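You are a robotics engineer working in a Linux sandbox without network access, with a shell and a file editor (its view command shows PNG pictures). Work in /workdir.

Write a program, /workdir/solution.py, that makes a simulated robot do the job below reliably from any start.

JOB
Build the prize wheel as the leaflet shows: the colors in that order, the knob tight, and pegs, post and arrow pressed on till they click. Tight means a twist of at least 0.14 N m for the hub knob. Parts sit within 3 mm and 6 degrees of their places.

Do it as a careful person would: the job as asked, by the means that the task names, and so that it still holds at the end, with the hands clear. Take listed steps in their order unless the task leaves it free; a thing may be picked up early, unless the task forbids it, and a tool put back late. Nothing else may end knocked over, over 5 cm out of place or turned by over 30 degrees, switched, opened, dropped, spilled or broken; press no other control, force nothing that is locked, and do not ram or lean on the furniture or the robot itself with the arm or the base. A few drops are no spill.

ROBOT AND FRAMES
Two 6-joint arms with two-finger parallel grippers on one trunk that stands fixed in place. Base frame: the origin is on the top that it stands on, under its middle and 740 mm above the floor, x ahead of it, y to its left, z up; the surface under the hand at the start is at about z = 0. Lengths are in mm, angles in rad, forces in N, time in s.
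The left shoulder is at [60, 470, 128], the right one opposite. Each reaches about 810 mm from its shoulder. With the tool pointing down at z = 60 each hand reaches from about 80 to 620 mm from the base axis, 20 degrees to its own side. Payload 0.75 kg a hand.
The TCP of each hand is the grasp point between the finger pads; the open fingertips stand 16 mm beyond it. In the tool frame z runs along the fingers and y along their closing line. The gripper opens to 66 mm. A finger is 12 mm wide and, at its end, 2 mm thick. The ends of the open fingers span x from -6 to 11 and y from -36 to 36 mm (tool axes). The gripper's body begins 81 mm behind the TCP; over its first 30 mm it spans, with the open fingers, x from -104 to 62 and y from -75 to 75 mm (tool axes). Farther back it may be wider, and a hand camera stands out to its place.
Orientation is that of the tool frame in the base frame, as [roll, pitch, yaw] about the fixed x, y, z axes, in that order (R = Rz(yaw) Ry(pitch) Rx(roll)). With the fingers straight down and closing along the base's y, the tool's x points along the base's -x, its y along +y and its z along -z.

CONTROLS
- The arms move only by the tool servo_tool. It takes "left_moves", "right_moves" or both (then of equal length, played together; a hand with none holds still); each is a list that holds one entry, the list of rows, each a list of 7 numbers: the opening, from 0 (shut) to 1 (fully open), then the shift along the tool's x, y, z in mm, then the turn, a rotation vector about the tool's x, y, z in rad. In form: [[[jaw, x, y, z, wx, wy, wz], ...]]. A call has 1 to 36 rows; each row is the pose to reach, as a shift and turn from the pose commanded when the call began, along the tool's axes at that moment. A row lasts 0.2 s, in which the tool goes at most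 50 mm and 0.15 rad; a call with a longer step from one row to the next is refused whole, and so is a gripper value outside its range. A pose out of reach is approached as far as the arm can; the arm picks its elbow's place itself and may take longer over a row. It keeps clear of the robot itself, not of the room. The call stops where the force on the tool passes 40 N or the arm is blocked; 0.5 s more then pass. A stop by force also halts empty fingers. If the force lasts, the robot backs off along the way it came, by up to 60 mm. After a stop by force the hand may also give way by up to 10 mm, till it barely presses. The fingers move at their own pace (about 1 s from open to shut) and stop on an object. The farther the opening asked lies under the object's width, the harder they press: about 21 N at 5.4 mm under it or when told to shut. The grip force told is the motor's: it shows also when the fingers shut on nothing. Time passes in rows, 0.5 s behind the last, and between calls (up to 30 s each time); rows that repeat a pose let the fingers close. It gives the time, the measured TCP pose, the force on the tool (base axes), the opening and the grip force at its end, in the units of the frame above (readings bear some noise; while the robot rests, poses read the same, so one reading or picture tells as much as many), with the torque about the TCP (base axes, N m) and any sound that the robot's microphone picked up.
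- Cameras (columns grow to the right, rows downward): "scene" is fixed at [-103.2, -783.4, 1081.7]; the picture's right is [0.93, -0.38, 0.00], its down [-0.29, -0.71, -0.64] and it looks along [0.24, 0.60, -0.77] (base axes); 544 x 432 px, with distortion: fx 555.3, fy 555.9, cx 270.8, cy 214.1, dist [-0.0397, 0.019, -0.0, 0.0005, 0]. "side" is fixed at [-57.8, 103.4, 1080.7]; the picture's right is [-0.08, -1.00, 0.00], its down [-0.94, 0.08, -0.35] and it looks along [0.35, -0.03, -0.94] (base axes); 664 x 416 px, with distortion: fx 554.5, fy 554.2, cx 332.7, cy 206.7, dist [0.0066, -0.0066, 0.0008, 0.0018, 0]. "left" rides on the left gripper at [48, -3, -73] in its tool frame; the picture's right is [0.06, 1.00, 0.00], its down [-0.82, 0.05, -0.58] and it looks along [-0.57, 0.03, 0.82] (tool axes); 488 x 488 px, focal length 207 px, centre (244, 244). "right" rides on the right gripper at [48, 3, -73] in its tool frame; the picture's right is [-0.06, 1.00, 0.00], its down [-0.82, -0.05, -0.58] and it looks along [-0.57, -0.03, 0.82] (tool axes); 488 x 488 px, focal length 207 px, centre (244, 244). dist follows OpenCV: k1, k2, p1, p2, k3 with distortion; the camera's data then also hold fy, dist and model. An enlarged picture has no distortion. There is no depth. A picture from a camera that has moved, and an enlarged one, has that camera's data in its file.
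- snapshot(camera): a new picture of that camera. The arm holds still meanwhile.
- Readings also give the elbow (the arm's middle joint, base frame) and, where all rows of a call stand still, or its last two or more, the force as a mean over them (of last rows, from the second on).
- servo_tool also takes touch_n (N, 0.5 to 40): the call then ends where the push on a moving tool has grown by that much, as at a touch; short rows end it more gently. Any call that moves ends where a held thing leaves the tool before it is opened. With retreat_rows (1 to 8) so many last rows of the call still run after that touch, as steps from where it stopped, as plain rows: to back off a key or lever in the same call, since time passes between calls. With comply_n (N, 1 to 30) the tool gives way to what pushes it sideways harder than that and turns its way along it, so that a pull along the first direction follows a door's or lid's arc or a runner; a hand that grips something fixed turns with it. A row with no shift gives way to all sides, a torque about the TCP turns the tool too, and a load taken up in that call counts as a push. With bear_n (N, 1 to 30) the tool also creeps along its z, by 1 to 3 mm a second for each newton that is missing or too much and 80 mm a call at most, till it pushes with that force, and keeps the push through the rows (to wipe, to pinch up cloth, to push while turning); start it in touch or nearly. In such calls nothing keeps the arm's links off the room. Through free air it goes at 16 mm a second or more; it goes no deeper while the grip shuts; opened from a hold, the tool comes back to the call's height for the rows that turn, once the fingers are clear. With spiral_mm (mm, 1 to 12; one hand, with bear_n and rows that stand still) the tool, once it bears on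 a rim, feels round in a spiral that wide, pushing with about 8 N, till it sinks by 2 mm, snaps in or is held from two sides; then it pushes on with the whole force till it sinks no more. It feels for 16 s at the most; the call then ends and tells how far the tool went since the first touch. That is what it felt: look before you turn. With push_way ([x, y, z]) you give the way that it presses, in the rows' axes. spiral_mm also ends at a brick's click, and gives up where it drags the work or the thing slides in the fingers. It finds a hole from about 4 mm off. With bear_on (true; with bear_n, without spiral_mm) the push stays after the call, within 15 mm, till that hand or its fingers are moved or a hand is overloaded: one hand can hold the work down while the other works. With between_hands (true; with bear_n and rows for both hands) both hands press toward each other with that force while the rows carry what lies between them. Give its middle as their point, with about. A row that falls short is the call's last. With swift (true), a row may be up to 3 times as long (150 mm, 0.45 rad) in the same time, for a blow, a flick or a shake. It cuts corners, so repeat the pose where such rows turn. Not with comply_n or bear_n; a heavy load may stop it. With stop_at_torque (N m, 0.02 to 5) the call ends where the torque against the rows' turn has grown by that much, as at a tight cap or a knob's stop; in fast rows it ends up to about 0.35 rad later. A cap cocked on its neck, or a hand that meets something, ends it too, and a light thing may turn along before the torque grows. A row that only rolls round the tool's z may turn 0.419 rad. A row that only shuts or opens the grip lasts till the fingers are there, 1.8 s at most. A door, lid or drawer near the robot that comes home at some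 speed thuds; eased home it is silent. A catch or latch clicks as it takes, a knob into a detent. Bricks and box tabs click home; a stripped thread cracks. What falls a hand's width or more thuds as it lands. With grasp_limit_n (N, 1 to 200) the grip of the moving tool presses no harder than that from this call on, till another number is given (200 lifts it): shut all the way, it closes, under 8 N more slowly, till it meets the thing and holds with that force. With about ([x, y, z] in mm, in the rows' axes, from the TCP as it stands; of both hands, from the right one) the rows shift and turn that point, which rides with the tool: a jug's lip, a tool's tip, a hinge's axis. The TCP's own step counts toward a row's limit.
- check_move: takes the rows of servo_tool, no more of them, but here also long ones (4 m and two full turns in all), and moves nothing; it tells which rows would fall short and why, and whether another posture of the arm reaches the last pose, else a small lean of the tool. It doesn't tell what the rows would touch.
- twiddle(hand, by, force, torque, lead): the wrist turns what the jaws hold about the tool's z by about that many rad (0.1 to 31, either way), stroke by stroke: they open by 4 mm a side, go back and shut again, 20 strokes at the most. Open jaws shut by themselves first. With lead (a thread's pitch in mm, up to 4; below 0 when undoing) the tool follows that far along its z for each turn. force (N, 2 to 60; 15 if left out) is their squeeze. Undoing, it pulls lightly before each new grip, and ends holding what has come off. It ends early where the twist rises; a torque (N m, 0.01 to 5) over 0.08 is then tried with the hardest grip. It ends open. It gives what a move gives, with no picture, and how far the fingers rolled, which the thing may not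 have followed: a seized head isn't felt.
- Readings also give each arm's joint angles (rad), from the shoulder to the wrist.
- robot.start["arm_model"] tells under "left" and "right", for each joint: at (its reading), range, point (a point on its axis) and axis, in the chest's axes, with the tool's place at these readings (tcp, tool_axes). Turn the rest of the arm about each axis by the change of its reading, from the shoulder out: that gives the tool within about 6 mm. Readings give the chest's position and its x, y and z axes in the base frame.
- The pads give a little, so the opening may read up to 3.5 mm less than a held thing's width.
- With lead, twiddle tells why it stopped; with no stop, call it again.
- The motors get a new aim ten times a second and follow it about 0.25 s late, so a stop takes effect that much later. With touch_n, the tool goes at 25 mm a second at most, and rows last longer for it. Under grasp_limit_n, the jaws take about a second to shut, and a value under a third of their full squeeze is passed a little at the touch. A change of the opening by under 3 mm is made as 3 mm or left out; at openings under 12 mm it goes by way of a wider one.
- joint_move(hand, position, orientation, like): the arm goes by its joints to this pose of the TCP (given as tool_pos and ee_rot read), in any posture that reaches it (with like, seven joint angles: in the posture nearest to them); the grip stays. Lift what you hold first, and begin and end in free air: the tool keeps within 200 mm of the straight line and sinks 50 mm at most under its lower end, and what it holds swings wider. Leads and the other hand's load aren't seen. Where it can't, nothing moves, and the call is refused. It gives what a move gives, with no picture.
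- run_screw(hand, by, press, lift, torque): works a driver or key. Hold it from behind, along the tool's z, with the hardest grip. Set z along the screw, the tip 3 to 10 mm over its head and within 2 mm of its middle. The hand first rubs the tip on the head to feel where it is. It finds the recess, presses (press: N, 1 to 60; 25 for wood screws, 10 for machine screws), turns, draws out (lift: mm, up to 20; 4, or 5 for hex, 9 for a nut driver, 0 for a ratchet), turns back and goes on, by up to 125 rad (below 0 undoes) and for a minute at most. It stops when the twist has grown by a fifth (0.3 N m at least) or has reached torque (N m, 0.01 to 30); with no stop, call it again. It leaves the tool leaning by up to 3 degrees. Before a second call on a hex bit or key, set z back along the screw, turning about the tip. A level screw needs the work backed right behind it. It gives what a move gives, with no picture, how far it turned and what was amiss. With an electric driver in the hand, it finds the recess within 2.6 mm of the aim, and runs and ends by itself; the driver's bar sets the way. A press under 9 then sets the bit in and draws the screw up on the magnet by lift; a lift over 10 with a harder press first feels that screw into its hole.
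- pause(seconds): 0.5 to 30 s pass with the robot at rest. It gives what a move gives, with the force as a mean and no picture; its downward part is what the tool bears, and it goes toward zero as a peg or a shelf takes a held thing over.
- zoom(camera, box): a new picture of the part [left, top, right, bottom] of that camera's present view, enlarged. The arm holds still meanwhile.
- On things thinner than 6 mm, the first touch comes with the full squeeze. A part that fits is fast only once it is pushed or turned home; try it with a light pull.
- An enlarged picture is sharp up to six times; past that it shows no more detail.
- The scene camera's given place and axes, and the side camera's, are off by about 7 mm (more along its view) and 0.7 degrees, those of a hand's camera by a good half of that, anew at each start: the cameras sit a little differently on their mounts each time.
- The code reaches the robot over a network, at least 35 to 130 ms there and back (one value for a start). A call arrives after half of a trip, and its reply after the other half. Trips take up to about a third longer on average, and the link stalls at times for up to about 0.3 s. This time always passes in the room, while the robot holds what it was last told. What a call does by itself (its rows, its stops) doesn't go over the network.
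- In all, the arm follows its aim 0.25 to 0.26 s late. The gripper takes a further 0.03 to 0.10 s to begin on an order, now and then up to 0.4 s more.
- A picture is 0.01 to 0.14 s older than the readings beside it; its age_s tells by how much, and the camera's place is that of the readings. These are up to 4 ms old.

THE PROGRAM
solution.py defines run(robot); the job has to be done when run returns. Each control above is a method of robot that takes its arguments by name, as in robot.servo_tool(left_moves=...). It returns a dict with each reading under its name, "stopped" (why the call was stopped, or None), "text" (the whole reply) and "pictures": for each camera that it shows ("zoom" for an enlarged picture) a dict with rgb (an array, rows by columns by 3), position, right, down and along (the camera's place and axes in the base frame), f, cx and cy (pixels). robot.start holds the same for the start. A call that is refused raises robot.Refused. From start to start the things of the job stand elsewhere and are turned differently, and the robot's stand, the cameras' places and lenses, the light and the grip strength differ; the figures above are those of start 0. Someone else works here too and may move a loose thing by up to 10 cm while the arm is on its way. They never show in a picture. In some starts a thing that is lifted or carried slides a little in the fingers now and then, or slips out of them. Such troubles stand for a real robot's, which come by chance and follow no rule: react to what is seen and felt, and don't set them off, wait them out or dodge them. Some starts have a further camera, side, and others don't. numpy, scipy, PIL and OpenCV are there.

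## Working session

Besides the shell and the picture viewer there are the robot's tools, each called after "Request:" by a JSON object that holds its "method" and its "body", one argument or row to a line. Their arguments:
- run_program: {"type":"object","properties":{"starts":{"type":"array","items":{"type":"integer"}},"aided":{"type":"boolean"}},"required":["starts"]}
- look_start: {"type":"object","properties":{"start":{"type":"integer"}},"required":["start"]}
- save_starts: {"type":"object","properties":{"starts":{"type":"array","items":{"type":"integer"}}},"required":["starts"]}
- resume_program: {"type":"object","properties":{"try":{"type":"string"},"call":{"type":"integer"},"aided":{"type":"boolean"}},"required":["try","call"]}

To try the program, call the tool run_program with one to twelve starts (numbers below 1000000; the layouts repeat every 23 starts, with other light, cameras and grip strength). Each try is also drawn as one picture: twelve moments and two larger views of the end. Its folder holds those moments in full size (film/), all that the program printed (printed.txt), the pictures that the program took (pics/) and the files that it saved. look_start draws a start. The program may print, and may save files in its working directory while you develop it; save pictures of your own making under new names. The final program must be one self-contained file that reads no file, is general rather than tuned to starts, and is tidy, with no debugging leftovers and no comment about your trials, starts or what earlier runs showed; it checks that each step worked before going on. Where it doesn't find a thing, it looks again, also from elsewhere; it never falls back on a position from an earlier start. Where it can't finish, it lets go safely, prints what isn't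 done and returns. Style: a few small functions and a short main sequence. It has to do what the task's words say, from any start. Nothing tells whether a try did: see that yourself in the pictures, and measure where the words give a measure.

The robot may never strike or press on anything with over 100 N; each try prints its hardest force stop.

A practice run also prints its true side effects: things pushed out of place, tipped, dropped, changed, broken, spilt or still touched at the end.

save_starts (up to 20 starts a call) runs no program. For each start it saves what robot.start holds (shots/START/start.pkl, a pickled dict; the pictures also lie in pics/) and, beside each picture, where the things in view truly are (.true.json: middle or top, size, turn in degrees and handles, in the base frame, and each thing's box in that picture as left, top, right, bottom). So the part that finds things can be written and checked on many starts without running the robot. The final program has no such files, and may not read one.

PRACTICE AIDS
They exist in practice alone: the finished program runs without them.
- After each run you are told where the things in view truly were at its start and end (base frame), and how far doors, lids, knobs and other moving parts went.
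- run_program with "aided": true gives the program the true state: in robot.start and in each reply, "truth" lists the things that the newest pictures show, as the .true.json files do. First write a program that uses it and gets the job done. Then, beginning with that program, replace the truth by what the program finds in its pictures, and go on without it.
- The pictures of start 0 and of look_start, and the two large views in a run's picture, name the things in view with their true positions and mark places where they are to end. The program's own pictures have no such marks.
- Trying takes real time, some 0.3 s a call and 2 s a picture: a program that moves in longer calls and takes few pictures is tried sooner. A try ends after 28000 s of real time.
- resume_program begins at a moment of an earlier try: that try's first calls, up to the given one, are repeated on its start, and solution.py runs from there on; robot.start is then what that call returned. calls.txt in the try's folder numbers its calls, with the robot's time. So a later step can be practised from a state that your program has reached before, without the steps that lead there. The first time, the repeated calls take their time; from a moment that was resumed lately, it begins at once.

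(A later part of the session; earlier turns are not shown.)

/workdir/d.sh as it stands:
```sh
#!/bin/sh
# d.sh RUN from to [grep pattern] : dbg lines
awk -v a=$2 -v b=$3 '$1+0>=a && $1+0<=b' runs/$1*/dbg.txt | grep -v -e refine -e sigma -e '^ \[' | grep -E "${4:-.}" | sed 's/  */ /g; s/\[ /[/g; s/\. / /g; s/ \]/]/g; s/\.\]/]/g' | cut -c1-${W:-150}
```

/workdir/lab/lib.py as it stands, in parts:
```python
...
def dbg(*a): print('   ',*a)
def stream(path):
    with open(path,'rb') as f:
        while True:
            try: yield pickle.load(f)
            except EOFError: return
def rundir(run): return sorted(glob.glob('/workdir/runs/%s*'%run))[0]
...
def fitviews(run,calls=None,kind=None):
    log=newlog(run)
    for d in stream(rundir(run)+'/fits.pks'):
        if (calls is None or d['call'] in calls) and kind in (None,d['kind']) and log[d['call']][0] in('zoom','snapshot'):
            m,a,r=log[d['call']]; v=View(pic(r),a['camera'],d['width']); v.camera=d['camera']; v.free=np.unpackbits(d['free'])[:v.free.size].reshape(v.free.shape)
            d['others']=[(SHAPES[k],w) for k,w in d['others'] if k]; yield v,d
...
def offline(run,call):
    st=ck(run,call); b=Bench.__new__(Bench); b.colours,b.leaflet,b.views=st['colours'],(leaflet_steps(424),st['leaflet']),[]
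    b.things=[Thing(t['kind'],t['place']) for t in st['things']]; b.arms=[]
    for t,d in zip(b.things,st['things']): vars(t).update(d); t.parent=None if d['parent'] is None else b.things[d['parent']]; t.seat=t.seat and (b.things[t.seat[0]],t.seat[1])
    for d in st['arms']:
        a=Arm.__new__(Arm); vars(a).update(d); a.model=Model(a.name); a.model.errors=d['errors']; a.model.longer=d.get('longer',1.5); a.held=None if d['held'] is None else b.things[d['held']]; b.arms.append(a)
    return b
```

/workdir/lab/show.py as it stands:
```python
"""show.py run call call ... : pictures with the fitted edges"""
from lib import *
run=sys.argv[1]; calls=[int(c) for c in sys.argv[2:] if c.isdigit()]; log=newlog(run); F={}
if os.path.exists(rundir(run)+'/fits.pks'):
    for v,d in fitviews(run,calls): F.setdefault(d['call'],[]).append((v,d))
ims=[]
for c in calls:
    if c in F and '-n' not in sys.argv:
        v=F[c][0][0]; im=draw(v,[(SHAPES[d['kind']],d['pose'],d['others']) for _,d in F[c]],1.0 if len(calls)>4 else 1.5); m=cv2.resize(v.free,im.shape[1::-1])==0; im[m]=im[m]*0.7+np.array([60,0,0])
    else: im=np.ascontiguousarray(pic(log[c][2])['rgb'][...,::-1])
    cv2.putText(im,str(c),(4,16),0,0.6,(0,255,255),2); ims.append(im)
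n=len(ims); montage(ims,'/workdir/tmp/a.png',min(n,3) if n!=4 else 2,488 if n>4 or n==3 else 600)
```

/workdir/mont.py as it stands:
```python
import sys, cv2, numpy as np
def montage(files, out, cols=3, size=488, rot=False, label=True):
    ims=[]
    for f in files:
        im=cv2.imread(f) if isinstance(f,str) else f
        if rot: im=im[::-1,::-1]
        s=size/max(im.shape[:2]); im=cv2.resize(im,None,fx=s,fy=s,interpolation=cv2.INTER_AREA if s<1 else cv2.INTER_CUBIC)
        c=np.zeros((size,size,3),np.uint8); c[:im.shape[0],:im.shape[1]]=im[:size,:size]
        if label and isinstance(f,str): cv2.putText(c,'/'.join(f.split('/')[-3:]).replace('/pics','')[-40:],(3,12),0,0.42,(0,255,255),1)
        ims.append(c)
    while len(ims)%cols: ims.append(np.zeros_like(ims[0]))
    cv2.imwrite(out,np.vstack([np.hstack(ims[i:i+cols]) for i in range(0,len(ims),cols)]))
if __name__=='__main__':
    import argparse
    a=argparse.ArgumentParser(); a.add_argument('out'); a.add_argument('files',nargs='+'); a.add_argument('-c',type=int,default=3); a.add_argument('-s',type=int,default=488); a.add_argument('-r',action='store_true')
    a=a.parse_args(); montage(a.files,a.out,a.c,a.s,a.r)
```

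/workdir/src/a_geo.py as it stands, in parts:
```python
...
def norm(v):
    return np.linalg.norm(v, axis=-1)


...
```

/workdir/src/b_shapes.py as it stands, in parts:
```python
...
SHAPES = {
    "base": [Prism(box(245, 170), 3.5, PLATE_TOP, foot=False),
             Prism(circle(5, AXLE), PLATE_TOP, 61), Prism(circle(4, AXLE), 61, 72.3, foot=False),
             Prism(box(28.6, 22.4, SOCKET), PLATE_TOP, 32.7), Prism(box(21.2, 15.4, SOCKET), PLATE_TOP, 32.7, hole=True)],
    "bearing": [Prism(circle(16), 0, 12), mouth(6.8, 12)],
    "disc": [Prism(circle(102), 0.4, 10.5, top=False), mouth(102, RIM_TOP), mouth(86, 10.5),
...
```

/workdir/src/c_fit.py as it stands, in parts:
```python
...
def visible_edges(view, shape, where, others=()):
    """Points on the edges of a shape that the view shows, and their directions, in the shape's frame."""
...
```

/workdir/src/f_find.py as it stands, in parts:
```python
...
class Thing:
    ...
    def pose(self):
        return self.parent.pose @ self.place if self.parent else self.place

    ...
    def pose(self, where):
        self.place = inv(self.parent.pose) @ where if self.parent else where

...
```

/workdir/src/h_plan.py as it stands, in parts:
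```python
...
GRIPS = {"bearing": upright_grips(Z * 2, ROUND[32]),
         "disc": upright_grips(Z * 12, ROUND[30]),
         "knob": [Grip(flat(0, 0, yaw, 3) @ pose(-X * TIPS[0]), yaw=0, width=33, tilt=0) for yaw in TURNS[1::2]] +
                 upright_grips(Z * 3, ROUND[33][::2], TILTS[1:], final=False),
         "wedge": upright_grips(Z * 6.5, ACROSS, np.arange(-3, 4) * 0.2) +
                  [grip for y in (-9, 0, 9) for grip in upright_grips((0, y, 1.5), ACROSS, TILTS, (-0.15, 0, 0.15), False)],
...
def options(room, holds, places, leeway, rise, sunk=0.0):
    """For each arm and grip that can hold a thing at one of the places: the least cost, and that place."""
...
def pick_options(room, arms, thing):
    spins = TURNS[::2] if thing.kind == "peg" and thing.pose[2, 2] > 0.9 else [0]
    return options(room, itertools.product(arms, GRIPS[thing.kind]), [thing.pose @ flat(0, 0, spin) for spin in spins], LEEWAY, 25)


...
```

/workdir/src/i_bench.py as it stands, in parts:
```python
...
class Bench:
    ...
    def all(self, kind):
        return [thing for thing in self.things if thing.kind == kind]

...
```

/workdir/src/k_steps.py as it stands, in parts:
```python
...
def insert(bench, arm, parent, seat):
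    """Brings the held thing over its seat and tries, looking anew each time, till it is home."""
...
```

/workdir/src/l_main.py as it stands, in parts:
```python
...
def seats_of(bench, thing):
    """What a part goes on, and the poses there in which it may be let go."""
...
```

View /workdir/tmp/a.png

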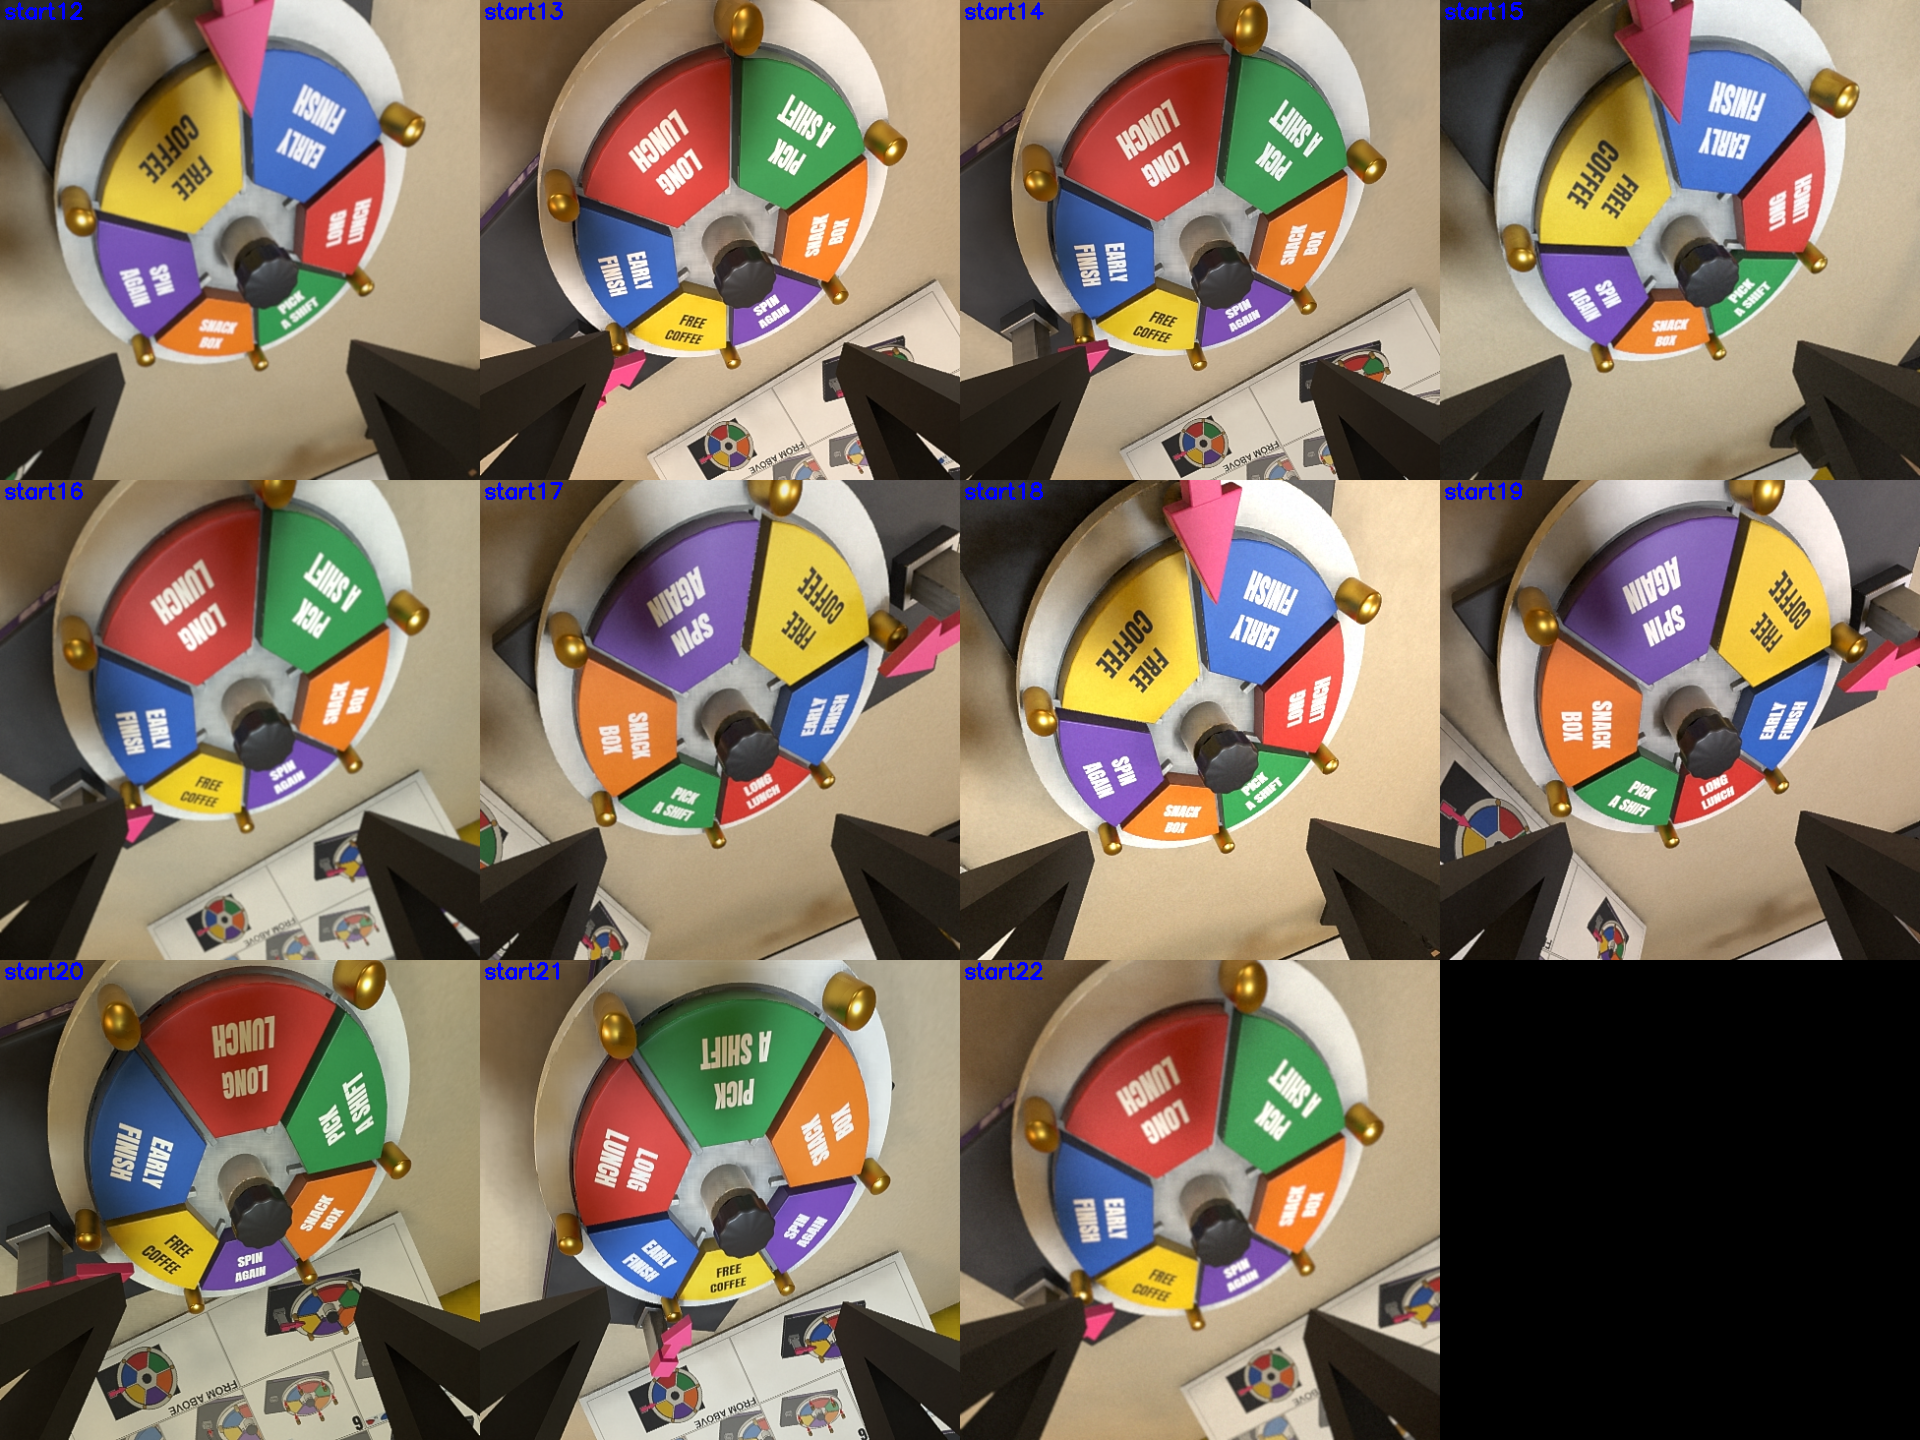

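```bash
cd /workdir/lab && python3 show.py 046_start22 827 835 838 849 883 953 991 1021 1037
```

```text
(no output)
```

View /workdir/tmp/a.png

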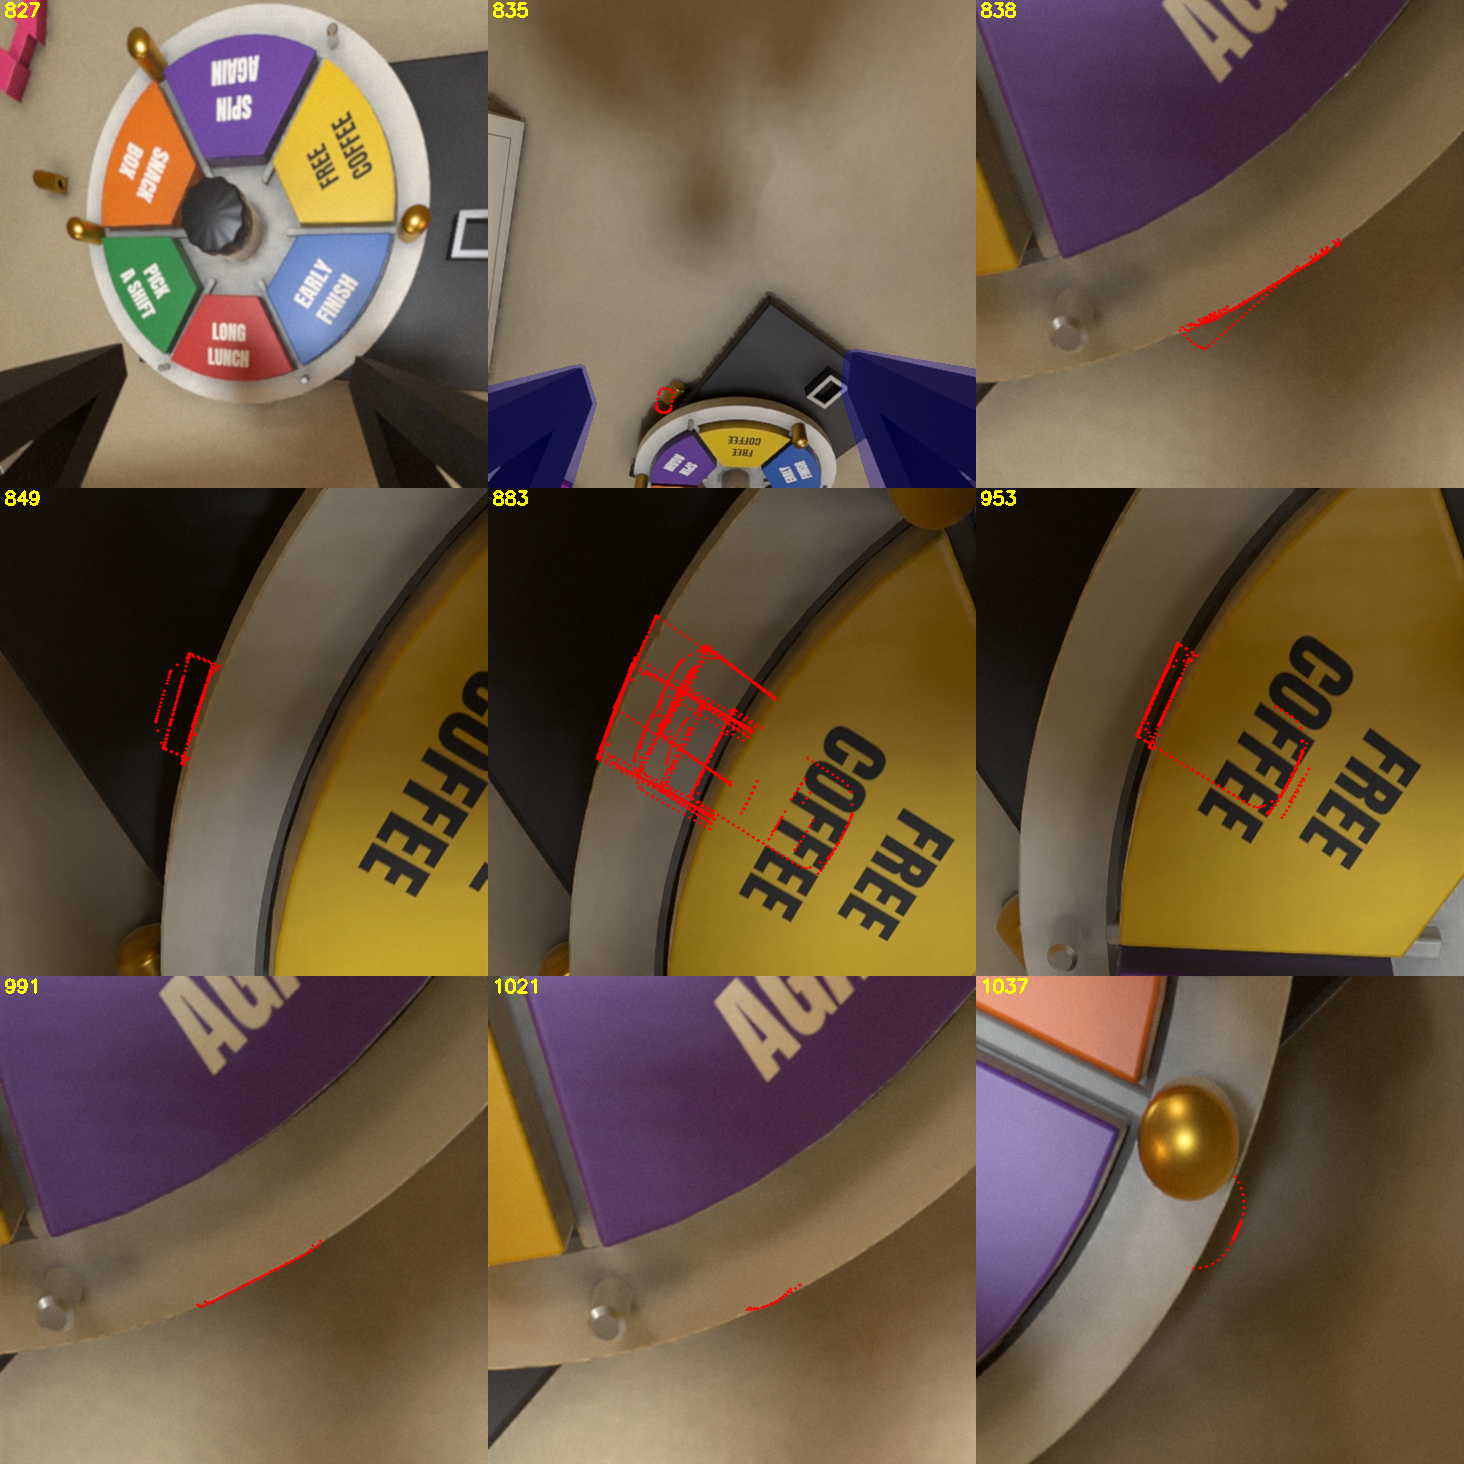

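```bash
cd /workdir/lab && cat > slips.py <<'E'
from lib import *
import re
runs=sorted(d for d in glob.glob('/workdir/runs/0[34]*') if os.path.basename(d)>='035')
print(len(runs),'runs')
for d in runs:
    p=open(d+'/printed.txt').read() if os.path.exists(d+'/printed.txt') else ''
    if 'left the tool' not in p and 'slipped' not in p: continue
    kinds=re.findall(r'trouble with the ([a-z ]+): the (\w+) arm stopped in row (\d+)[^\n]*left the tool',p)
    if not os.path.exists(d+'/log.pks'): print(os.path.basename(d),kinds); continue
    seq=[]; prev=None; pend=None; k=0
    for c,m,a,r in stream(d+'/log.pks'):
        T=r.get('truth'); T=T['things'] if isinstance(T,dict) else T
        if pend and c>=pend[0]+3 and T:
            name=kinds[k][0] if k<len(kinds) else '?'; k+=1
            before=pend[1]; now=[t for t in T if name in t['name']]; old=[t for t in before or [] if name in t['name']]
            mv=[(np.round(t['centre']).tolist(),t['tilt']) for t in now if all(norm(np.array(t['centre'])-o['centre'])>3 for o in old)]
            print(os.path.basename(d),name,pend[0],'hand',pend[2],'->',mv or [(np.round(t['centre']).tolist(),t['tilt']) for t in now][:1]); pend=None
        if 'left the tool' in str(r.get('stopped')):
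            n='left' if 'left_moves' in a else 'right'; pend=(c,prev,np.round(r[n+'_tool_pos']).tolist())
        prev=T or prev
E
python3 slips.py
```

```text
61 runs
037_start8 peg 888 hand [288.0, -202.0, 96.0] -> [([233.0, 125.0, 7.0], 90)]
038_start28 peg 905 hand [221.0, -79.0, 59.0] -> [([249.0, -61.0, 56.0], 90)]
038_start33 yellow wedge 598 hand [22.0, -323.0, 93.0] -> [([42.0, -313.0, 7.0], 0)]
038_start33 orange wedge 636 hand [584.0, -325.0, 106.0] -> [([586.0, -330.0, 7.0], 0)]
038_start33 green wedge 728 hand [64.0, -138.0, 53.0] -> [([59.0, -133.0, 7.0], 0)]
041_start27 red wedge 545 hand [137.0, -307.0, 91.0] -> [([146.0, -304.0, 7.0], 0)]
041_start34 peg 1249 hand [298.0, 134.0, 39.0] -> [([314.0, 95.0, 62.0], 0), ([405.0, -55.0, 53.0], 0)]
042_start32 disc 240 hand [328.0, 312.0, 105.0] -> [([322.0, 314.0, 15.0], 0)]
042_start32 peg 788 hand [110.0, 9.0, 99.0] -> [([156.0, 7.0, 6.0], 90)]
042_start46 peg 820 hand [482.0, -15.0, 44.0] -> [([480.0, -8.0, 6.0], 90)]
042_start57 peg 1013 hand [463.0, -7.0, 66.0] -> [([412.0, 103.0, 53.0], 1), ([318.0, 111.0, 54.0], 2), ([264.0, 34.0, 55.0], 1), ([304.0, -51.0, 54.0], 1), ([527.0, 31.0, 6.0], 90), ([398.0, -59.0, 52.0], 1)]
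043_start74 orange wedge 352 hand [98.0, -85.0, 64.0] -> [([106.0, -75.0, 7.0], 0)]
043_start74 green wedge 496 hand [348.0, -261.0, 133.0] -> [([359.0, -240.0, 7.0], 0)]
043_start74 peg 741 hand [486.0, -321.0, 72.0] -> [([488.0, -288.0, 6.0], 90)]
043_start76 peg 82 hand [456.0, -30.0, 87.0] -> [([457.0, -45.0, 6.0], 90)]
043_start79 yellow wedge 599 hand [22.0, -319.0, 112.0] -> [([-4.0, -319.0, 7.0], 0)]
045_start12 [('disc', 'left', '8')]
046_start18 bearing 83 hand [491.0, 69.0, 70.0] -> [([489.0, 68.0, 6.0], 0)]
046_start22 bearing 101 hand [157.0, 73.0, 59.0] -> [([149.0, 73.0, 6.0], 0)]
046_start22 peg 807 hand [412.0, -120.0, 122.0] -> [([397.0, 18.0, 6.0], 90)]
046_start39 disc 221 hand [414.0, 320.0, 87.0] -> [([408.0, 328.0, 15.0], 0)]
```

```bash
cd /workdir && export W=150; echo ---18; ./d.sh 046_start18 845 890 | grep -v "sink\|hover"; echo ---19; ./d.sh 046_start19 895 960 | grep -v "sink\|hover\|push"; echo ---36; ./d.sh 046_start36 680 740| grep -v "sink\|hover"
```

```text
---18
 847 examine arrow 258 0.9 [0 -0.75 0.28 -0 -0 -0]
 851 grip 15.4 32.7
 853 hold arrow 294 0.95 [5.05 0.28 2.16 -0.01 0.47 0.02] 15.4 SLID
 855 hold arrow 100 0.95 [0.2 0.25 0.02 -0 0 0.02] 15.4 
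 856 locate base 11 1.0 [-0.01 -0 -0.15 -0 0 0.01]
 856 TROUBLE the base is not where it was
 856 CHECKPOINT trouble cpu 136
 863 hold arrow 299 0.96 [0.15 0.25 0.14 0 0 0.02] 15.4 
 879 locate disc 1832 0.89 [0.06 1.08 0.41 0 0 -0.03]
 879 locate base 371 0.94 [0.13 -0.28 -0.33 0 -0 0]
 879 locate disc 1834 0.89 [-0.12 0.28 0.41 0 0 -0]
 881 examine arrow 257 0.9 [2.61 -1.85 1.02 0 0 0.01]
 881 plan arrow right 0 0.3 
 883 examine arrow 256 0.94 [-0.71 0.03 -1.14 -0 -0 -0.01]
 886 examine arrow 241 0.83 [-0.14 -0.04 0.31 0 0 0]
---19
 908 TROUBLE no hand can mount the peg
 908 CHECKPOINT trouble cpu 192
 926 locate disc 1804 0.85 [0.87 2.13 0.24 0 0 -0.01]
 926 locate base 524 0.96 [-0.16 0.31 -0.58 0 -0 0]
 926 locate disc 1803 0.85 [0.15 -0.33 0.24 0 0 -0]
 929 examine peg 91 1.0 [0.15 -0.05 0.05 -0 0 0]
---36
 680 push 6 [0.91 1.09 4.82] [1.7, 3.2, 8.2]
 681 push 9 [1.34 1.22 2.7] [3.4, 3.6, 8.9]
 682 push 12 [1.08 1.3 0.91] [-3.4, 1.1, 11.1]
 683 TEXT servo_tool heard: snap
 683 push 15 [1.28 2.02 -2.81] [0.8, 3.1, 13.4]
 686 CHECKPOINT peg cpu 122
 686 plan peg left 40 3.3 
 691 examine peg 101 1.0 [0.28 -0.93 -1.05 -0 0 0.08]
 694 examine peg 104 0.99 [-0.26 0.24 0.76 0 0 -0]
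 698 grip 12.1 24.0
 700 hold peg 48 1.0 [0.37 -0.05 2.29 0 -0.31 0.02] 11.3 SLID
 703 hold peg 44 0.96 [-0.25 0.7 -0.57 -0.01 -0.02 -0.02] 11.3 
 703 TROUBLE the peg sits badly in the hand
 703 CHECKPOINT trouble cpu 125
 707 hold peg 85 1.0 [7.81 0.52 10.07 0.01 0.76 -0.02] 11.3 SLID
 727 locate disc 2538 0.84 [0.4 1.15 0.26 -0.01 -0 -0.03]
 727 locate base 548 0.92 [0.14 -0.64 -0.15 0 0 0]
 727 locate disc 2550 0.84 [-0.13 0.65 0.25 -0.01 -0 -0]
 730 examine peg 109 0.98 [1.52 0.59 -0.21 0 0 -0.01]
```

```bash
cd /workdir && export W=150; echo ---39; ./d.sh 046_start39 1110 1160 | grep -v "sink\|hover"; echo ---44; ./d.sh 046_start44 825 942 | grep -v "sink\|hover"; echo ---20; ./d.sh 046_start20 650 676| grep -v "sink\|hover"
```

```text
---39
1110 examine post 187 0.85 [-1.4 -0.32 -0.23 -0 0.01 -0.07]
1113 examine post 181 0.87 [-0.1 -0 -0.19 -0 0 -0]
1118 grip 19.0 24.9
1120 hold post 116 1.0 [0 0.39 1.52 -0.01 0.02 -0.01] 19.0 
1123 hold post 152 0.92 [7.14 -0.3 8.73 0 0.21 -0] 19.0 SLID
1124 locate base 62 1.0 [-0.31 2.35 0.14 0 -0 0]
1126 hold post 55 0.96 [-2 0.42 -1.72 -0.01 -0.06 -0.01] 19.0 
1127 locate base 112 0.96 [-0.02 -0.74 0.17 -0 -0.01 -0]
1143 push 3 [-1.01 -0.01 9.95] [-1.1, 4.1, 5.0]
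1144 push 6 [-1.01 -0.01 9.85] [-0.6, 2.4, 9.5]
1145 push 9 [-1.01 -0.01 9.75] [1.8, -10.8, 16.6]
1146 push 12 [-1.08 -0 9.68] [-0.4, -0.6, 15.6]
1147 push 15 [-1.08 -0 9.58] [-2.3, 10.8, 12.7]
1148 push 18 [-1.06 -0 9.48] [1.9, -6.4, 21.3]
1149 push 21 [-1.05 -0.19 9.08] [2.5, -8.2, 24.5]
1150 push 24 [-1.15 -0.29 7.59] [-1.5, 9.5, 17.2]
1151 push 27 [-1.04 -0.47 7.49] [-0.5, 2.5, 26.0]
1152 push 30 [-1.1 -0.69 7.19] [2.0, -6.1, 28.1]
1153 push 33 [-1.38 -3.16 4.75] [-3.4, 13.8, 25.5]
1154 push 36 [-3.2 -7.6 -6.92] [-0.4, 0.7, 26.7]
1155 TROUBLE the post does not click
1155 CHECKPOINT trouble cpu 157
1160 hold post 185 0.97 [-1.46 -0.89 -12.01 0.01 -0.03 0.01] 18.9 SLID
---44
 825 push 21 [-0.96 -0.37 1.35] [0.4, 4.3, 20.2]
 826 TEXT servo_tool heard: snap
 828 CHECKPOINT peg cpu 137
 828 plan peg left 1 3.2 
 831 examine peg 95 1.0 [-0.16 -0.18 -0.58 0 0 0.04]
 834 examine peg 109 1.0 [-0.32 -0.14 0.27 -0 -0 0]
 838 grip 11.3 32.9
 840 hold peg 67 1.0 [0.1 -0.34 0.14 0 -0 -0] 11.3 
 842 hold peg 67 1.0 [0.18 -0.35 0.2 0 -0 -0] 11.3 
 843 locate disc 106 0.48 [-0.49 1.36 -0.4 0.01 0 0.01]
 843 TROUBLE the disc is not where it was
 843 CHECKPOINT trouble cpu 141
 847 hold peg 69 1.0 [0.26 -0.3 0.56 0 0 -0] 11.3 
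 866 locate disc 2080 0.93 [0.05 3.61 0.64 -0 -0 0.03]
 866 locate base 575 0.94 [-0.05 -0.08 -0.37 -0 -0 0]
 866 locate disc 2089 0.92 [0.07 0.09 0.64 -0 -0 -0]
 869 examine peg 137 0.99 [-1.55 -1.04 -0.37 0 0 0]
 869 plan peg right 55 6.2 ('RELAY', array([249.53, 5.5]))
 872 examine peg 142 0.97 [-1.05 -19.97 -0.39 0 -0 -3.12]
 872 plan peg right 55 6.4 ('RELAY', array([249.53, 5.5]))
 875 examine peg 97 1.0 [-3.77 -3.15 -0.24 -0 -0 -0]
 878 examine peg 109 1.0 [0.46 0.19 0.08 0 -0 -0]
 883 grip 11.7 33.6
 885 hold peg 53 1.0 [-0.3 -1.45 0.34 -0.01 0.01 0] 11.7 
 887 hold peg 52 1.0 [-0.13 -1.47 0.26 -0 0.01 0.01] 11.7 
 891 CHECKPOINT peg cpu 151
 891 plan peg left 35 2.5 
 894 examine peg 106 1.0 [0.78 1.11 -0.54 0 -0 0.01]
 897 examine peg 104 1.0 [-0.11 0.77 0.91 0 -0 0]
 904 grip 11.7 32.5
 906 hold peg 33 1.0 [-0.12 -0.32 -0.13 0 -0 0.01] 11.7 
 909 hold peg 34 1.0 [-0.1 -0.39 -0.18 0 -0.01 0.01] 11.7 
 910 locate disc 221 0.91 [-0.74 1.09 -0.15 -0 0 -0]
 912 hold peg 34 1.0 [-0.09 -0.4 -0.22 0 -0.01 0.01] 11.7 
 913 locate disc 308 0.85 [-0.58 0.55 -0.15 -0.01 -0 0]
 920 push 3 [0.52 0.3 8.34] [2.9, -0.3, 3.3]
 921 push 6 [0.37 0.58 7.83] [1.4, 0.2, 7.4]
 922 push 9 [0.02 -0.04 7.2] [0.9, -3.4, 6.1]
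 922 RETRY peg
 924 hold peg 34 1.0 [0.31 -0.26 0.78 0 0.04 0] 11.7 
 925 locate disc 215 0.9 [0.58 -0.57 -0.34 -0 0 -0.01]
 927 hold peg 33 1.0 [0.31 -0.26 0.74 0 0.04 0] 11.7 
 928 locate disc 328 0.9 [-0.33 -0.19 -0.36 0 -0 0]
 933 push 3 [0.07 0.56 6.12] [-0.8, -1.1, 5.3]
 934 push 6 [-0.24 0.8 5.51] [3.9, -2.1, 6.8]
 935 push 9 [-0.41 0.54 4.5] [2.8, -0.9, 7.4]
 936 push 12 [-0.57 0.34 3.28] [2.6, -4.6, 8.6]
 937 push 15 [-0.82 0.07 1.77] [5.9, -8.4, 12.7]
 938 push 18 [-1.71 -0.15 -0.47] [2.9, -4.9, 12.4]
 939 push 21 [-2.23 -0.86 -0.57] [6.8, -2.2, 16.5]
 940 TROUBLE the peg does not click
 940 CHECKPOINT trouble cpu 155
---20
 653 grip 11.9 29.0
 655 hold peg 71 1.0 [0.2 0.28 -0.18 0 -0.01 0] 11.9 
 658 hold peg 71 1.0 [0.27 0.38 -0.3 0 -0.01 -0] 11.9 
 659 locate disc 240 0.86 [-1.35 -1.85 1.22 0 0 0.01]
 661 hold peg 71 1.0 [0.15 0.41 -0.08 -0 -0.01 0.01] 11.9 
 662 locate disc 451 0.82 [0.01 0.09 1.37 0 0 0]
 667 push 3 [0.38 0.88 7.7] [-0.9, 0.1, 5.1]
 668 push 6 [0.33 0.95 5.6] [5.2, 4.7, 7.1]
 669 push 9 [0.1 1.48 2.78] [5.5, 6.6, 8.5]
 670 push 12 [1.04 2.5 1.15] [-9.2, -2.2, 12.4]
 671 push 15 [1.06 2.61 0.85] [-0.8, 1.9, 15.9]
 672 push 18 [1.11 2.42 0.64] [5.5, 5.1, 19.1]
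 673 push 21 [1.05 2.6 0.14] [3.3, 4.0, 22.2]
 674 TROUBLE the peg does not click
 674 CHECKPOINT trouble cpu 121
```

```bash
cd /workdir/lab && W=150 ../d.sh 046_start19 929 1010 2>/dev/null | grep -v "sink\|hover\|push"; grep -n "plan peg" ../runs/046_start19/dbg.txt ../runs/046_start20/dbg.txt ../runs/046_start17/dbg.txt | cut -c1-120; cat > s1.py <<'E'
from lib import *
b=offline('046_start19',908)
for t in b.things: t.shunned=[]
peg=[t for t in b.all('peg') if not t.parent]
print([t.middle for t in peg]); peg=peg[0]
parent,seats=seats_of(b,peg)
print({tuple(np.round((parent.pose@s)[:3,3])) for s in seats})
room=b.room(peg)
picks=pick_options(room,b.arms,peg)
print('picks',[(a.name,GRIPS['peg'].index(g),g.final,round(g.cost,1),round(c,1)) for (a,g),(c,_) in picks.items()])
holds=[(a,g) for a in b.arms for g in GRIPS['peg'] if g.final]
pl=options(room,holds,[parent.pose@s for s in seats],5,22.3,4)
print('places',[(a.name,GRIPS['peg'].index(g),round(g.cost,1),round(c,1)) for (a,g),(c,_) in pl.items()])
E
python3 s1.py
```

```text
../runs/046_start19/dbg.txt:254: 601 plan peg left 5 2.3 
../runs/046_start19/dbg.txt:273: 670 plan peg left 6 2.4 
../runs/046_start19/dbg.txt:275: 682 plan peg left 60 5.8 ('RELAY', array([345., 326.]))
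../runs/046_start19/dbg.txt:284: 700 plan peg left 5 1.5 
../runs/046_start19/dbg.txt:302: 744 plan peg right 10 1.7 
../runs/046_start19/dbg.txt:320: 778 plan peg left 37 3.0 
../runs/046_start19/dbg.txt:339: 816 plan peg right 22 6.3 ('RELAY', array([ 335.47, -365.5 ]))
../runs/046_start19/dbg.txt:348: 838 plan peg right 5 1.5 
../runs/046_start19/dbg.txt:374: 970 plan peg right 20 12.5 ('RELAY', array([144.5 ,  -9.53]))
../runs/046_start19/dbg.txt:383: 988 plan peg left 0 8.7 
../runs/046_start20/dbg.txt:236: 577 plan peg right 5 2.6 
../runs/046_start20/dbg.txt:254: 605 plan peg left 35 2.7 
../runs/046_start20/dbg.txt:272: 641 plan peg right 5 1.7 
../runs/046_start20/dbg.txt:298: 746 plan peg left 0 3.1 
../runs/046_start20/dbg.txt:318: 780 plan peg left 20 5.8 ('RELAY', array([234.5 ,   9.53]))
../runs/046_start20/dbg.txt:327: 796 plan peg right 5 1.7 
../runs/046_start20/dbg.txt:346: 833 plan peg right 25 7.5 ('RELAY', array([260.5 , -99.53]))
../runs/046_start20/dbg.txt:355: 851 plan peg right 0 2.4 
../runs/046_start20/dbg.txt:373: 879 plan peg right 20 12.3 ('RELAY', array([249.53,   5.5 ]))
../runs/046_start20/dbg.txt:382: 900 plan peg left 0 8.5 
../runs/046_start17/dbg.txt:229: 767 plan peg left 35 2.9 
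../runs/046_start17/dbg.txt:231: 771 plan peg right 55 6.2 ('RELAY', array([ 429.5 , -384.53]))
../runs/046_start17/dbg.txt:240: 792 plan peg right 5 1.4 
../runs/046_start17/dbg.txt:258: 820 plan peg right 12 2.8 
../runs/046_start17/dbg.txt:260: 826 plan peg right 5 2.2 
../runs/046_start17/dbg.txt:279: 857 plan peg left 40 3.0 
../runs/046_start17/dbg.txt:297: 887 plan peg left 35 4.0 
../runs/046_start17/dbg.txt:299: 890 plan peg right 37 5.2 
../runs/046_start17/dbg.txt:304: 900 plan peg right 55 5.6 ('RELAY', array([ 395.5 , -309.53]))
../runs/046_start17/dbg.txt:313: 918 plan peg right 35 1.9 
../runs/046_start17/dbg.txt:331: 948 plan peg left 21 8.0 ('RELAY', array([335.47, 245.5 ]))
../runs/046_start17/dbg.txt:340: 967 plan peg left 0 2.3 
../runs/046_start17/dbg.txt:360:1013 plan peg left 20 12.0 ('RELAY', array([369.5 , 309.53]))
../runs/046_start17/dbg.txt:369:1031 plan peg left 2 8.1 
[array([ -37.423, -243.348,    6.205])]
{(np.float64(476.0), np.float64(-31.0), np.float64(42.0))}
picks [('right', 0, True, 0.0, np.float64(2.9)), ('right', 5, True, 0.3, np.float64(1.7)), ('right', 6, True, 1.3, np.float64(2.1)), ('right', 7, True, 1.3, np.float64(1.4)), ('right', 10, True, 0.5, np.float64(1.4)), ('right', 11, True, 1.6, np.float64(2.0)), ('right', 12, True, 1.6, np.float64(1.2)), ('right', 15, False, 0.3, np.float64(0.8)), ('right', 16, False, 1.3, np.float64(1.7)), ('right', 17, False, 1.3, np.float64(0.6)), ('right', 20, False, 0.0, np.float64(0.2)), ('right', 21, False, 1.0, np.float64(1.0)), ('right', 22, False, 1.0, np.float64(0.2)), ('right', 25, False, 0.3, np.float64(0.3)), ('right', 26, False, 1.3, np.float64(1.0)), ('right', 27, False, 1.3, np.float64(0.3)), ('right', 30, False, 0.6, np.float64(0.9)), ('right', 31, False, 1.6, np.float64(1.6)), ('right',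 32, False, 1.6, np.float64(0.4)), ('right', 35, True, 0.5, np.float64(2.0)), ('right', 36, True, 1.5, np.float64(1.6)), ('right', 37, True, 1.5, np.float64(3.1)), ('right', 40, True, 0.8, np.float64(1.7)), ('right', 41, True, 1.8, np.float64(1.4)), ('right', 42, True, 1.8, np.float64(2.4)), ('right', 45, True, 1.0, np.float64(1.4)), ('right', 46, True, 2.1, np.float64(1.2)), ('right', 47, True, 2.1, np.float64(2.1)), ('right', 50, False, 0.3, np.float64(0.8)), ('right', 51, False, 1.3, np.float64(0.6)), ('right', 52, False, 1.3, np.float64(1.6)), ('right', 55, False, 0.0, np.float64(0.2)), ('right', 56, False, 1.0, np.float64(0.1)), ('right', 57, False, 1.0, np.float64(0.9)), ('right', 60, False, 0.3, np.float64(0.2)), ('right', 61, False, 1.3, np.float64(0.2)), ('right', 62, False, 1.3, np.float64(0.2)), ('right', 65, False, 0.6, np.float64(0.2)), ('right', 66, False, 1.6, np.float64(1.2)), ('right', 67, False, 1.6, np.float64(0.2))]
places []
```

```bash
cd /workdir/lab && cat > s2.py <<'E'
from lib import *
import re
from multiprocessing import Pool
def work(run):
    ex={}
    for l in open(rundir(run)+'/dbg.txt'):
        m=re.match(r' *(\d+) examine (?:\w+ )?([a-z]+) (\d+) ([\d.]+)',l)
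        if m and int(m[3])>20 and float(m[4])>0.68: ex[int(m[1])]=(m[2],int(m[3]),float(m[4]))
    out={}
    for v,d in fitviews(run,set(ex)):
        k,c,s=ex[d['call']]
        if d['kind']!=k: continue
        a=len(visible_edges(v,SHAPES[k],d['pose'],d['others'])[0]); b=len(visible_edges(v,SHAPES[k],d['pose'])[0])
        e=abs(a-c/s)
        if d['call'] not in out or e<out[d['call']][0]: out[d['call']]=(e,run,d['call'],k,c,s,a/max(b,1),b)
    return [o[1:] for o in out.values()]
runs=[os.path.basename(d) for d in sorted(glob.glob('/workdir/runs/04[236]*'))]
R=sum(Pool(4).map(work,runs),[])
print(len(R))
for r in sorted(R,key=lambda r:r[5]):
    if r[5]<0.85: print(r[0][:11],r[1:5],'%.2f'%r[5],r[6])
E
python3 s2.py; python3 - <<'E'
import re
L=[l.split() for l in open('/workdir/runs/045_start22/calls.txt')]
s=''.join({'zoom':'z','servo_tool':'s','snapshot':'p','joint_move':'J','check_move':'c'}.get(l[-1],'?') for l in L)
for m in re.finditer('JJ',s): print(L[m.start()][0], s[m.start()-40:m.end()+10])
E
```

```text
1611
046_start22 (1052, 'peg', 31, 1.0) 0.23 135
046_start22 (1381, 'peg', 32, 1.0) 0.24 134
046_start22 (991, 'peg', 26, 0.96) 0.30 90
046_start22 (838, 'peg', 26, 0.93) 0.31 90
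046_start22 (1303, 'peg', 27, 0.96) 0.31 90
046_start22 (847, 'peg', 25, 0.81) 0.38 84
046_start22 (883, 'peg', 32, 0.86) 0.42 92
046_start22 (953, 'peg', 35, 0.9) 0.43 94
046_start22 (1039, 'peg', 33, 0.94) 0.43 82
046_start22 (1081, 'peg', 32, 0.91) 0.43 81
046_start22 (1365, 'peg', 31, 0.91) 0.43 81
046_start22 (1224, 'peg', 32, 0.86) 0.43 92
046_start22 (1054, 'peg', 30, 0.83) 0.44 82
046_start22 (1344, 'peg', 31, 0.86) 0.44 82
046_start22 (880, 'peg', 32, 0.89) 0.44 81
046_start22 (1037, 'peg', 32, 0.91) 0.44 81
046_start22 (1126, 'peg', 48, 0.94) 0.45 114
046_start22 (1342, 'peg', 30, 0.81) 0.45 82
046_start22 (1201, 'peg', 60, 0.91) 0.45 139
046_start22 (997, 'peg', 33, 0.87) 0.46 82
046_start22 (1309, 'peg', 33, 0.87) 0.46 82
046_start22 (1199, 'peg', 48, 0.91) 0.46 140
046_start22 (1383, 'peg', 35, 0.88) 0.49 82
046_start22 (1149, 'peg', 58, 0.92) 0.50 116
046_start22 (1174, 'peg', 59, 0.88) 0.50 116
046_start22 (1151, 'peg', 59, 0.95) 0.51 116
046_start22 (849, 'peg', 62, 1.0) 0.51 141
046_start22 (1176, 'peg', 59, 0.91) 0.54 115
046_start22 (1084, 'peg', 50, 0.89) 0.58 92
046_start22 (869, 'peg', 37, 0.73) 0.61 84
046_start22 (1291, 'peg', 71, 0.83) 0.61 137
046_start22 (1032, 'peg', 75, 0.8) 0.64 140
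046_start22 (1317, 'peg', 40, 0.74) 0.65 88
046_start22 (1371, 'peg', 43, 0.78) 0.65 84
046_start22 (1027, 'peg', 41, 0.72) 0.68 84
046_start22 (1334, 'peg', 41, 0.72) 0.68 84
046_start22 (999, 'peg', 85, 0.91) 0.68 135
046_start22 (1403, 'peg', 60, 0.92) 0.68 92
046_start22 (1124, 'peg', 57, 0.9) 0.69 91
046_start22 (1075, 'peg', 46, 0.78) 0.70 84
046_start22 (872, 'peg', 45, 0.75) 0.71 84
043_start72 (1011, 'wedge', 147, 0.9) 0.75 218
043_start72 (1008, 'wedge', 134, 0.82) 0.76 216
046_start22 (1249, 'peg', 94, 0.86) 0.79 135
1 
```

```bash
cd /workdir && python3 - <<'E'
import re
L=[l.split() for l in open('/workdir/runs/045_start22/calls.txt')]
s=''.join({'zoom':'z','servo_tool':'s','snapshot':'p','joint_move':'J','check_move':'c'}.get(l[-1],'?') for l in L)
for m in re.finditer('J',s): print(L[m.start()][0], s[max(m.start()-30,0):m.end()+10])
E
ls runs/045_start22/pics | sed -n '1,3p'; ls runs/045_start22/pics/*.png | wc -l; grep -c "zoom\|snapshot" runs/045_start22/calls.txt
```

```text
1 JJsspspspsp
2 JJsspspspsps
325 ssssssssssssssssssssssssssssssJsszsszsszs
885 sssszsszsssssszsszsszsszsszsszJssJssszszs
888 szsszsssssszsszsszsszsszsszJssJssszszszsz
954 zssssssssssssszsszsszsszsszsszJssJssszszs
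957 ssssssssssszsszsszsszsszsszJssJssszszszsz
000_left.json
000_left.png
000_right.json
232
228
```

```bash
cd /workdir && ls runs/045_start22/pics | grep png | sort -n | awk -F_ '$1>860 && $1<1060' | tr '\n' ' '; grep -n "zoom" runs/045_start22/calls.txt | awk '{print $1}' | cut -d: -f2 | awk '$1>860 && $1<990' | tr '\n' ' '; python3 - <<'E'
import glob,os,cv2,sys
sys.path.insert(0,'/workdir')
from mont import montage
L=[l.split() for l in open('/workdir/runs/045_start22/calls.txt')]
calls=[int(l[0]) for l in L if l[-1] in('zoom','snapshot')]
fs=sorted(glob.glob('/workdir/runs/045_start22/pics/*.png'),key=lambda f:int(os.path.basename(f).split('_')[0]))[4:]
ims=[]
for c,f in zip(calls,fs):
    if 865<c<886 or 935<c<955:
        im=cv2.imread(f); cv2.putText(im,str(c),(4,26),0,0.9,(255,0,0),2); ims.append(im)
montage(ims,'/workdir/tmp/a.png',7,240)
E
```

```text
876_zoom.png 885_zoom.png 888_zoom.png 890_zoom.png 892_zoom.png 899_zoom.png 901_zoom.png 903_zoom.png 905_zoom.png 908_zoom.png 914_zoom.png 917_zoom.png 925_zoom.png 928_zoom.png 931_zoom.png 934_zoom.png 937_zoom.png 940_zoom.png 948_zoom.png 950_zoom.png 953_zoom.png 955_zoom.png 957_zoom.png 959_zoom.png 962_zoom.png 964_zoom.png 967_zoom.png 974_zoom.png 977_zoom.png 978_zoom.png 980_zoom.png 981_zoom.png 996_zoom.png 999_zoom.png 1002_zoom.png 1005_zoom.png 1008_zoom.png 1011_zoom.png 1019_zoom.png 1021_zoom.png 1023_zoom.png 1025_zoom.png 1027_zoom.png 1030_zoom.png 1033_zoom.png 1035_zoom.png 1038_zoom.png 1044_zoom.png 1047_zoom.png 1048_zoom.png 1050_zoom.png 1051_zoom.png 862 869 872 875 878 881 884 892 894 896 898 900 902 905 907 910 917 920 921 923 924 938 941 944 947 950 953 961 963 965 967 969 971 974 976 979 985 988 989 
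```

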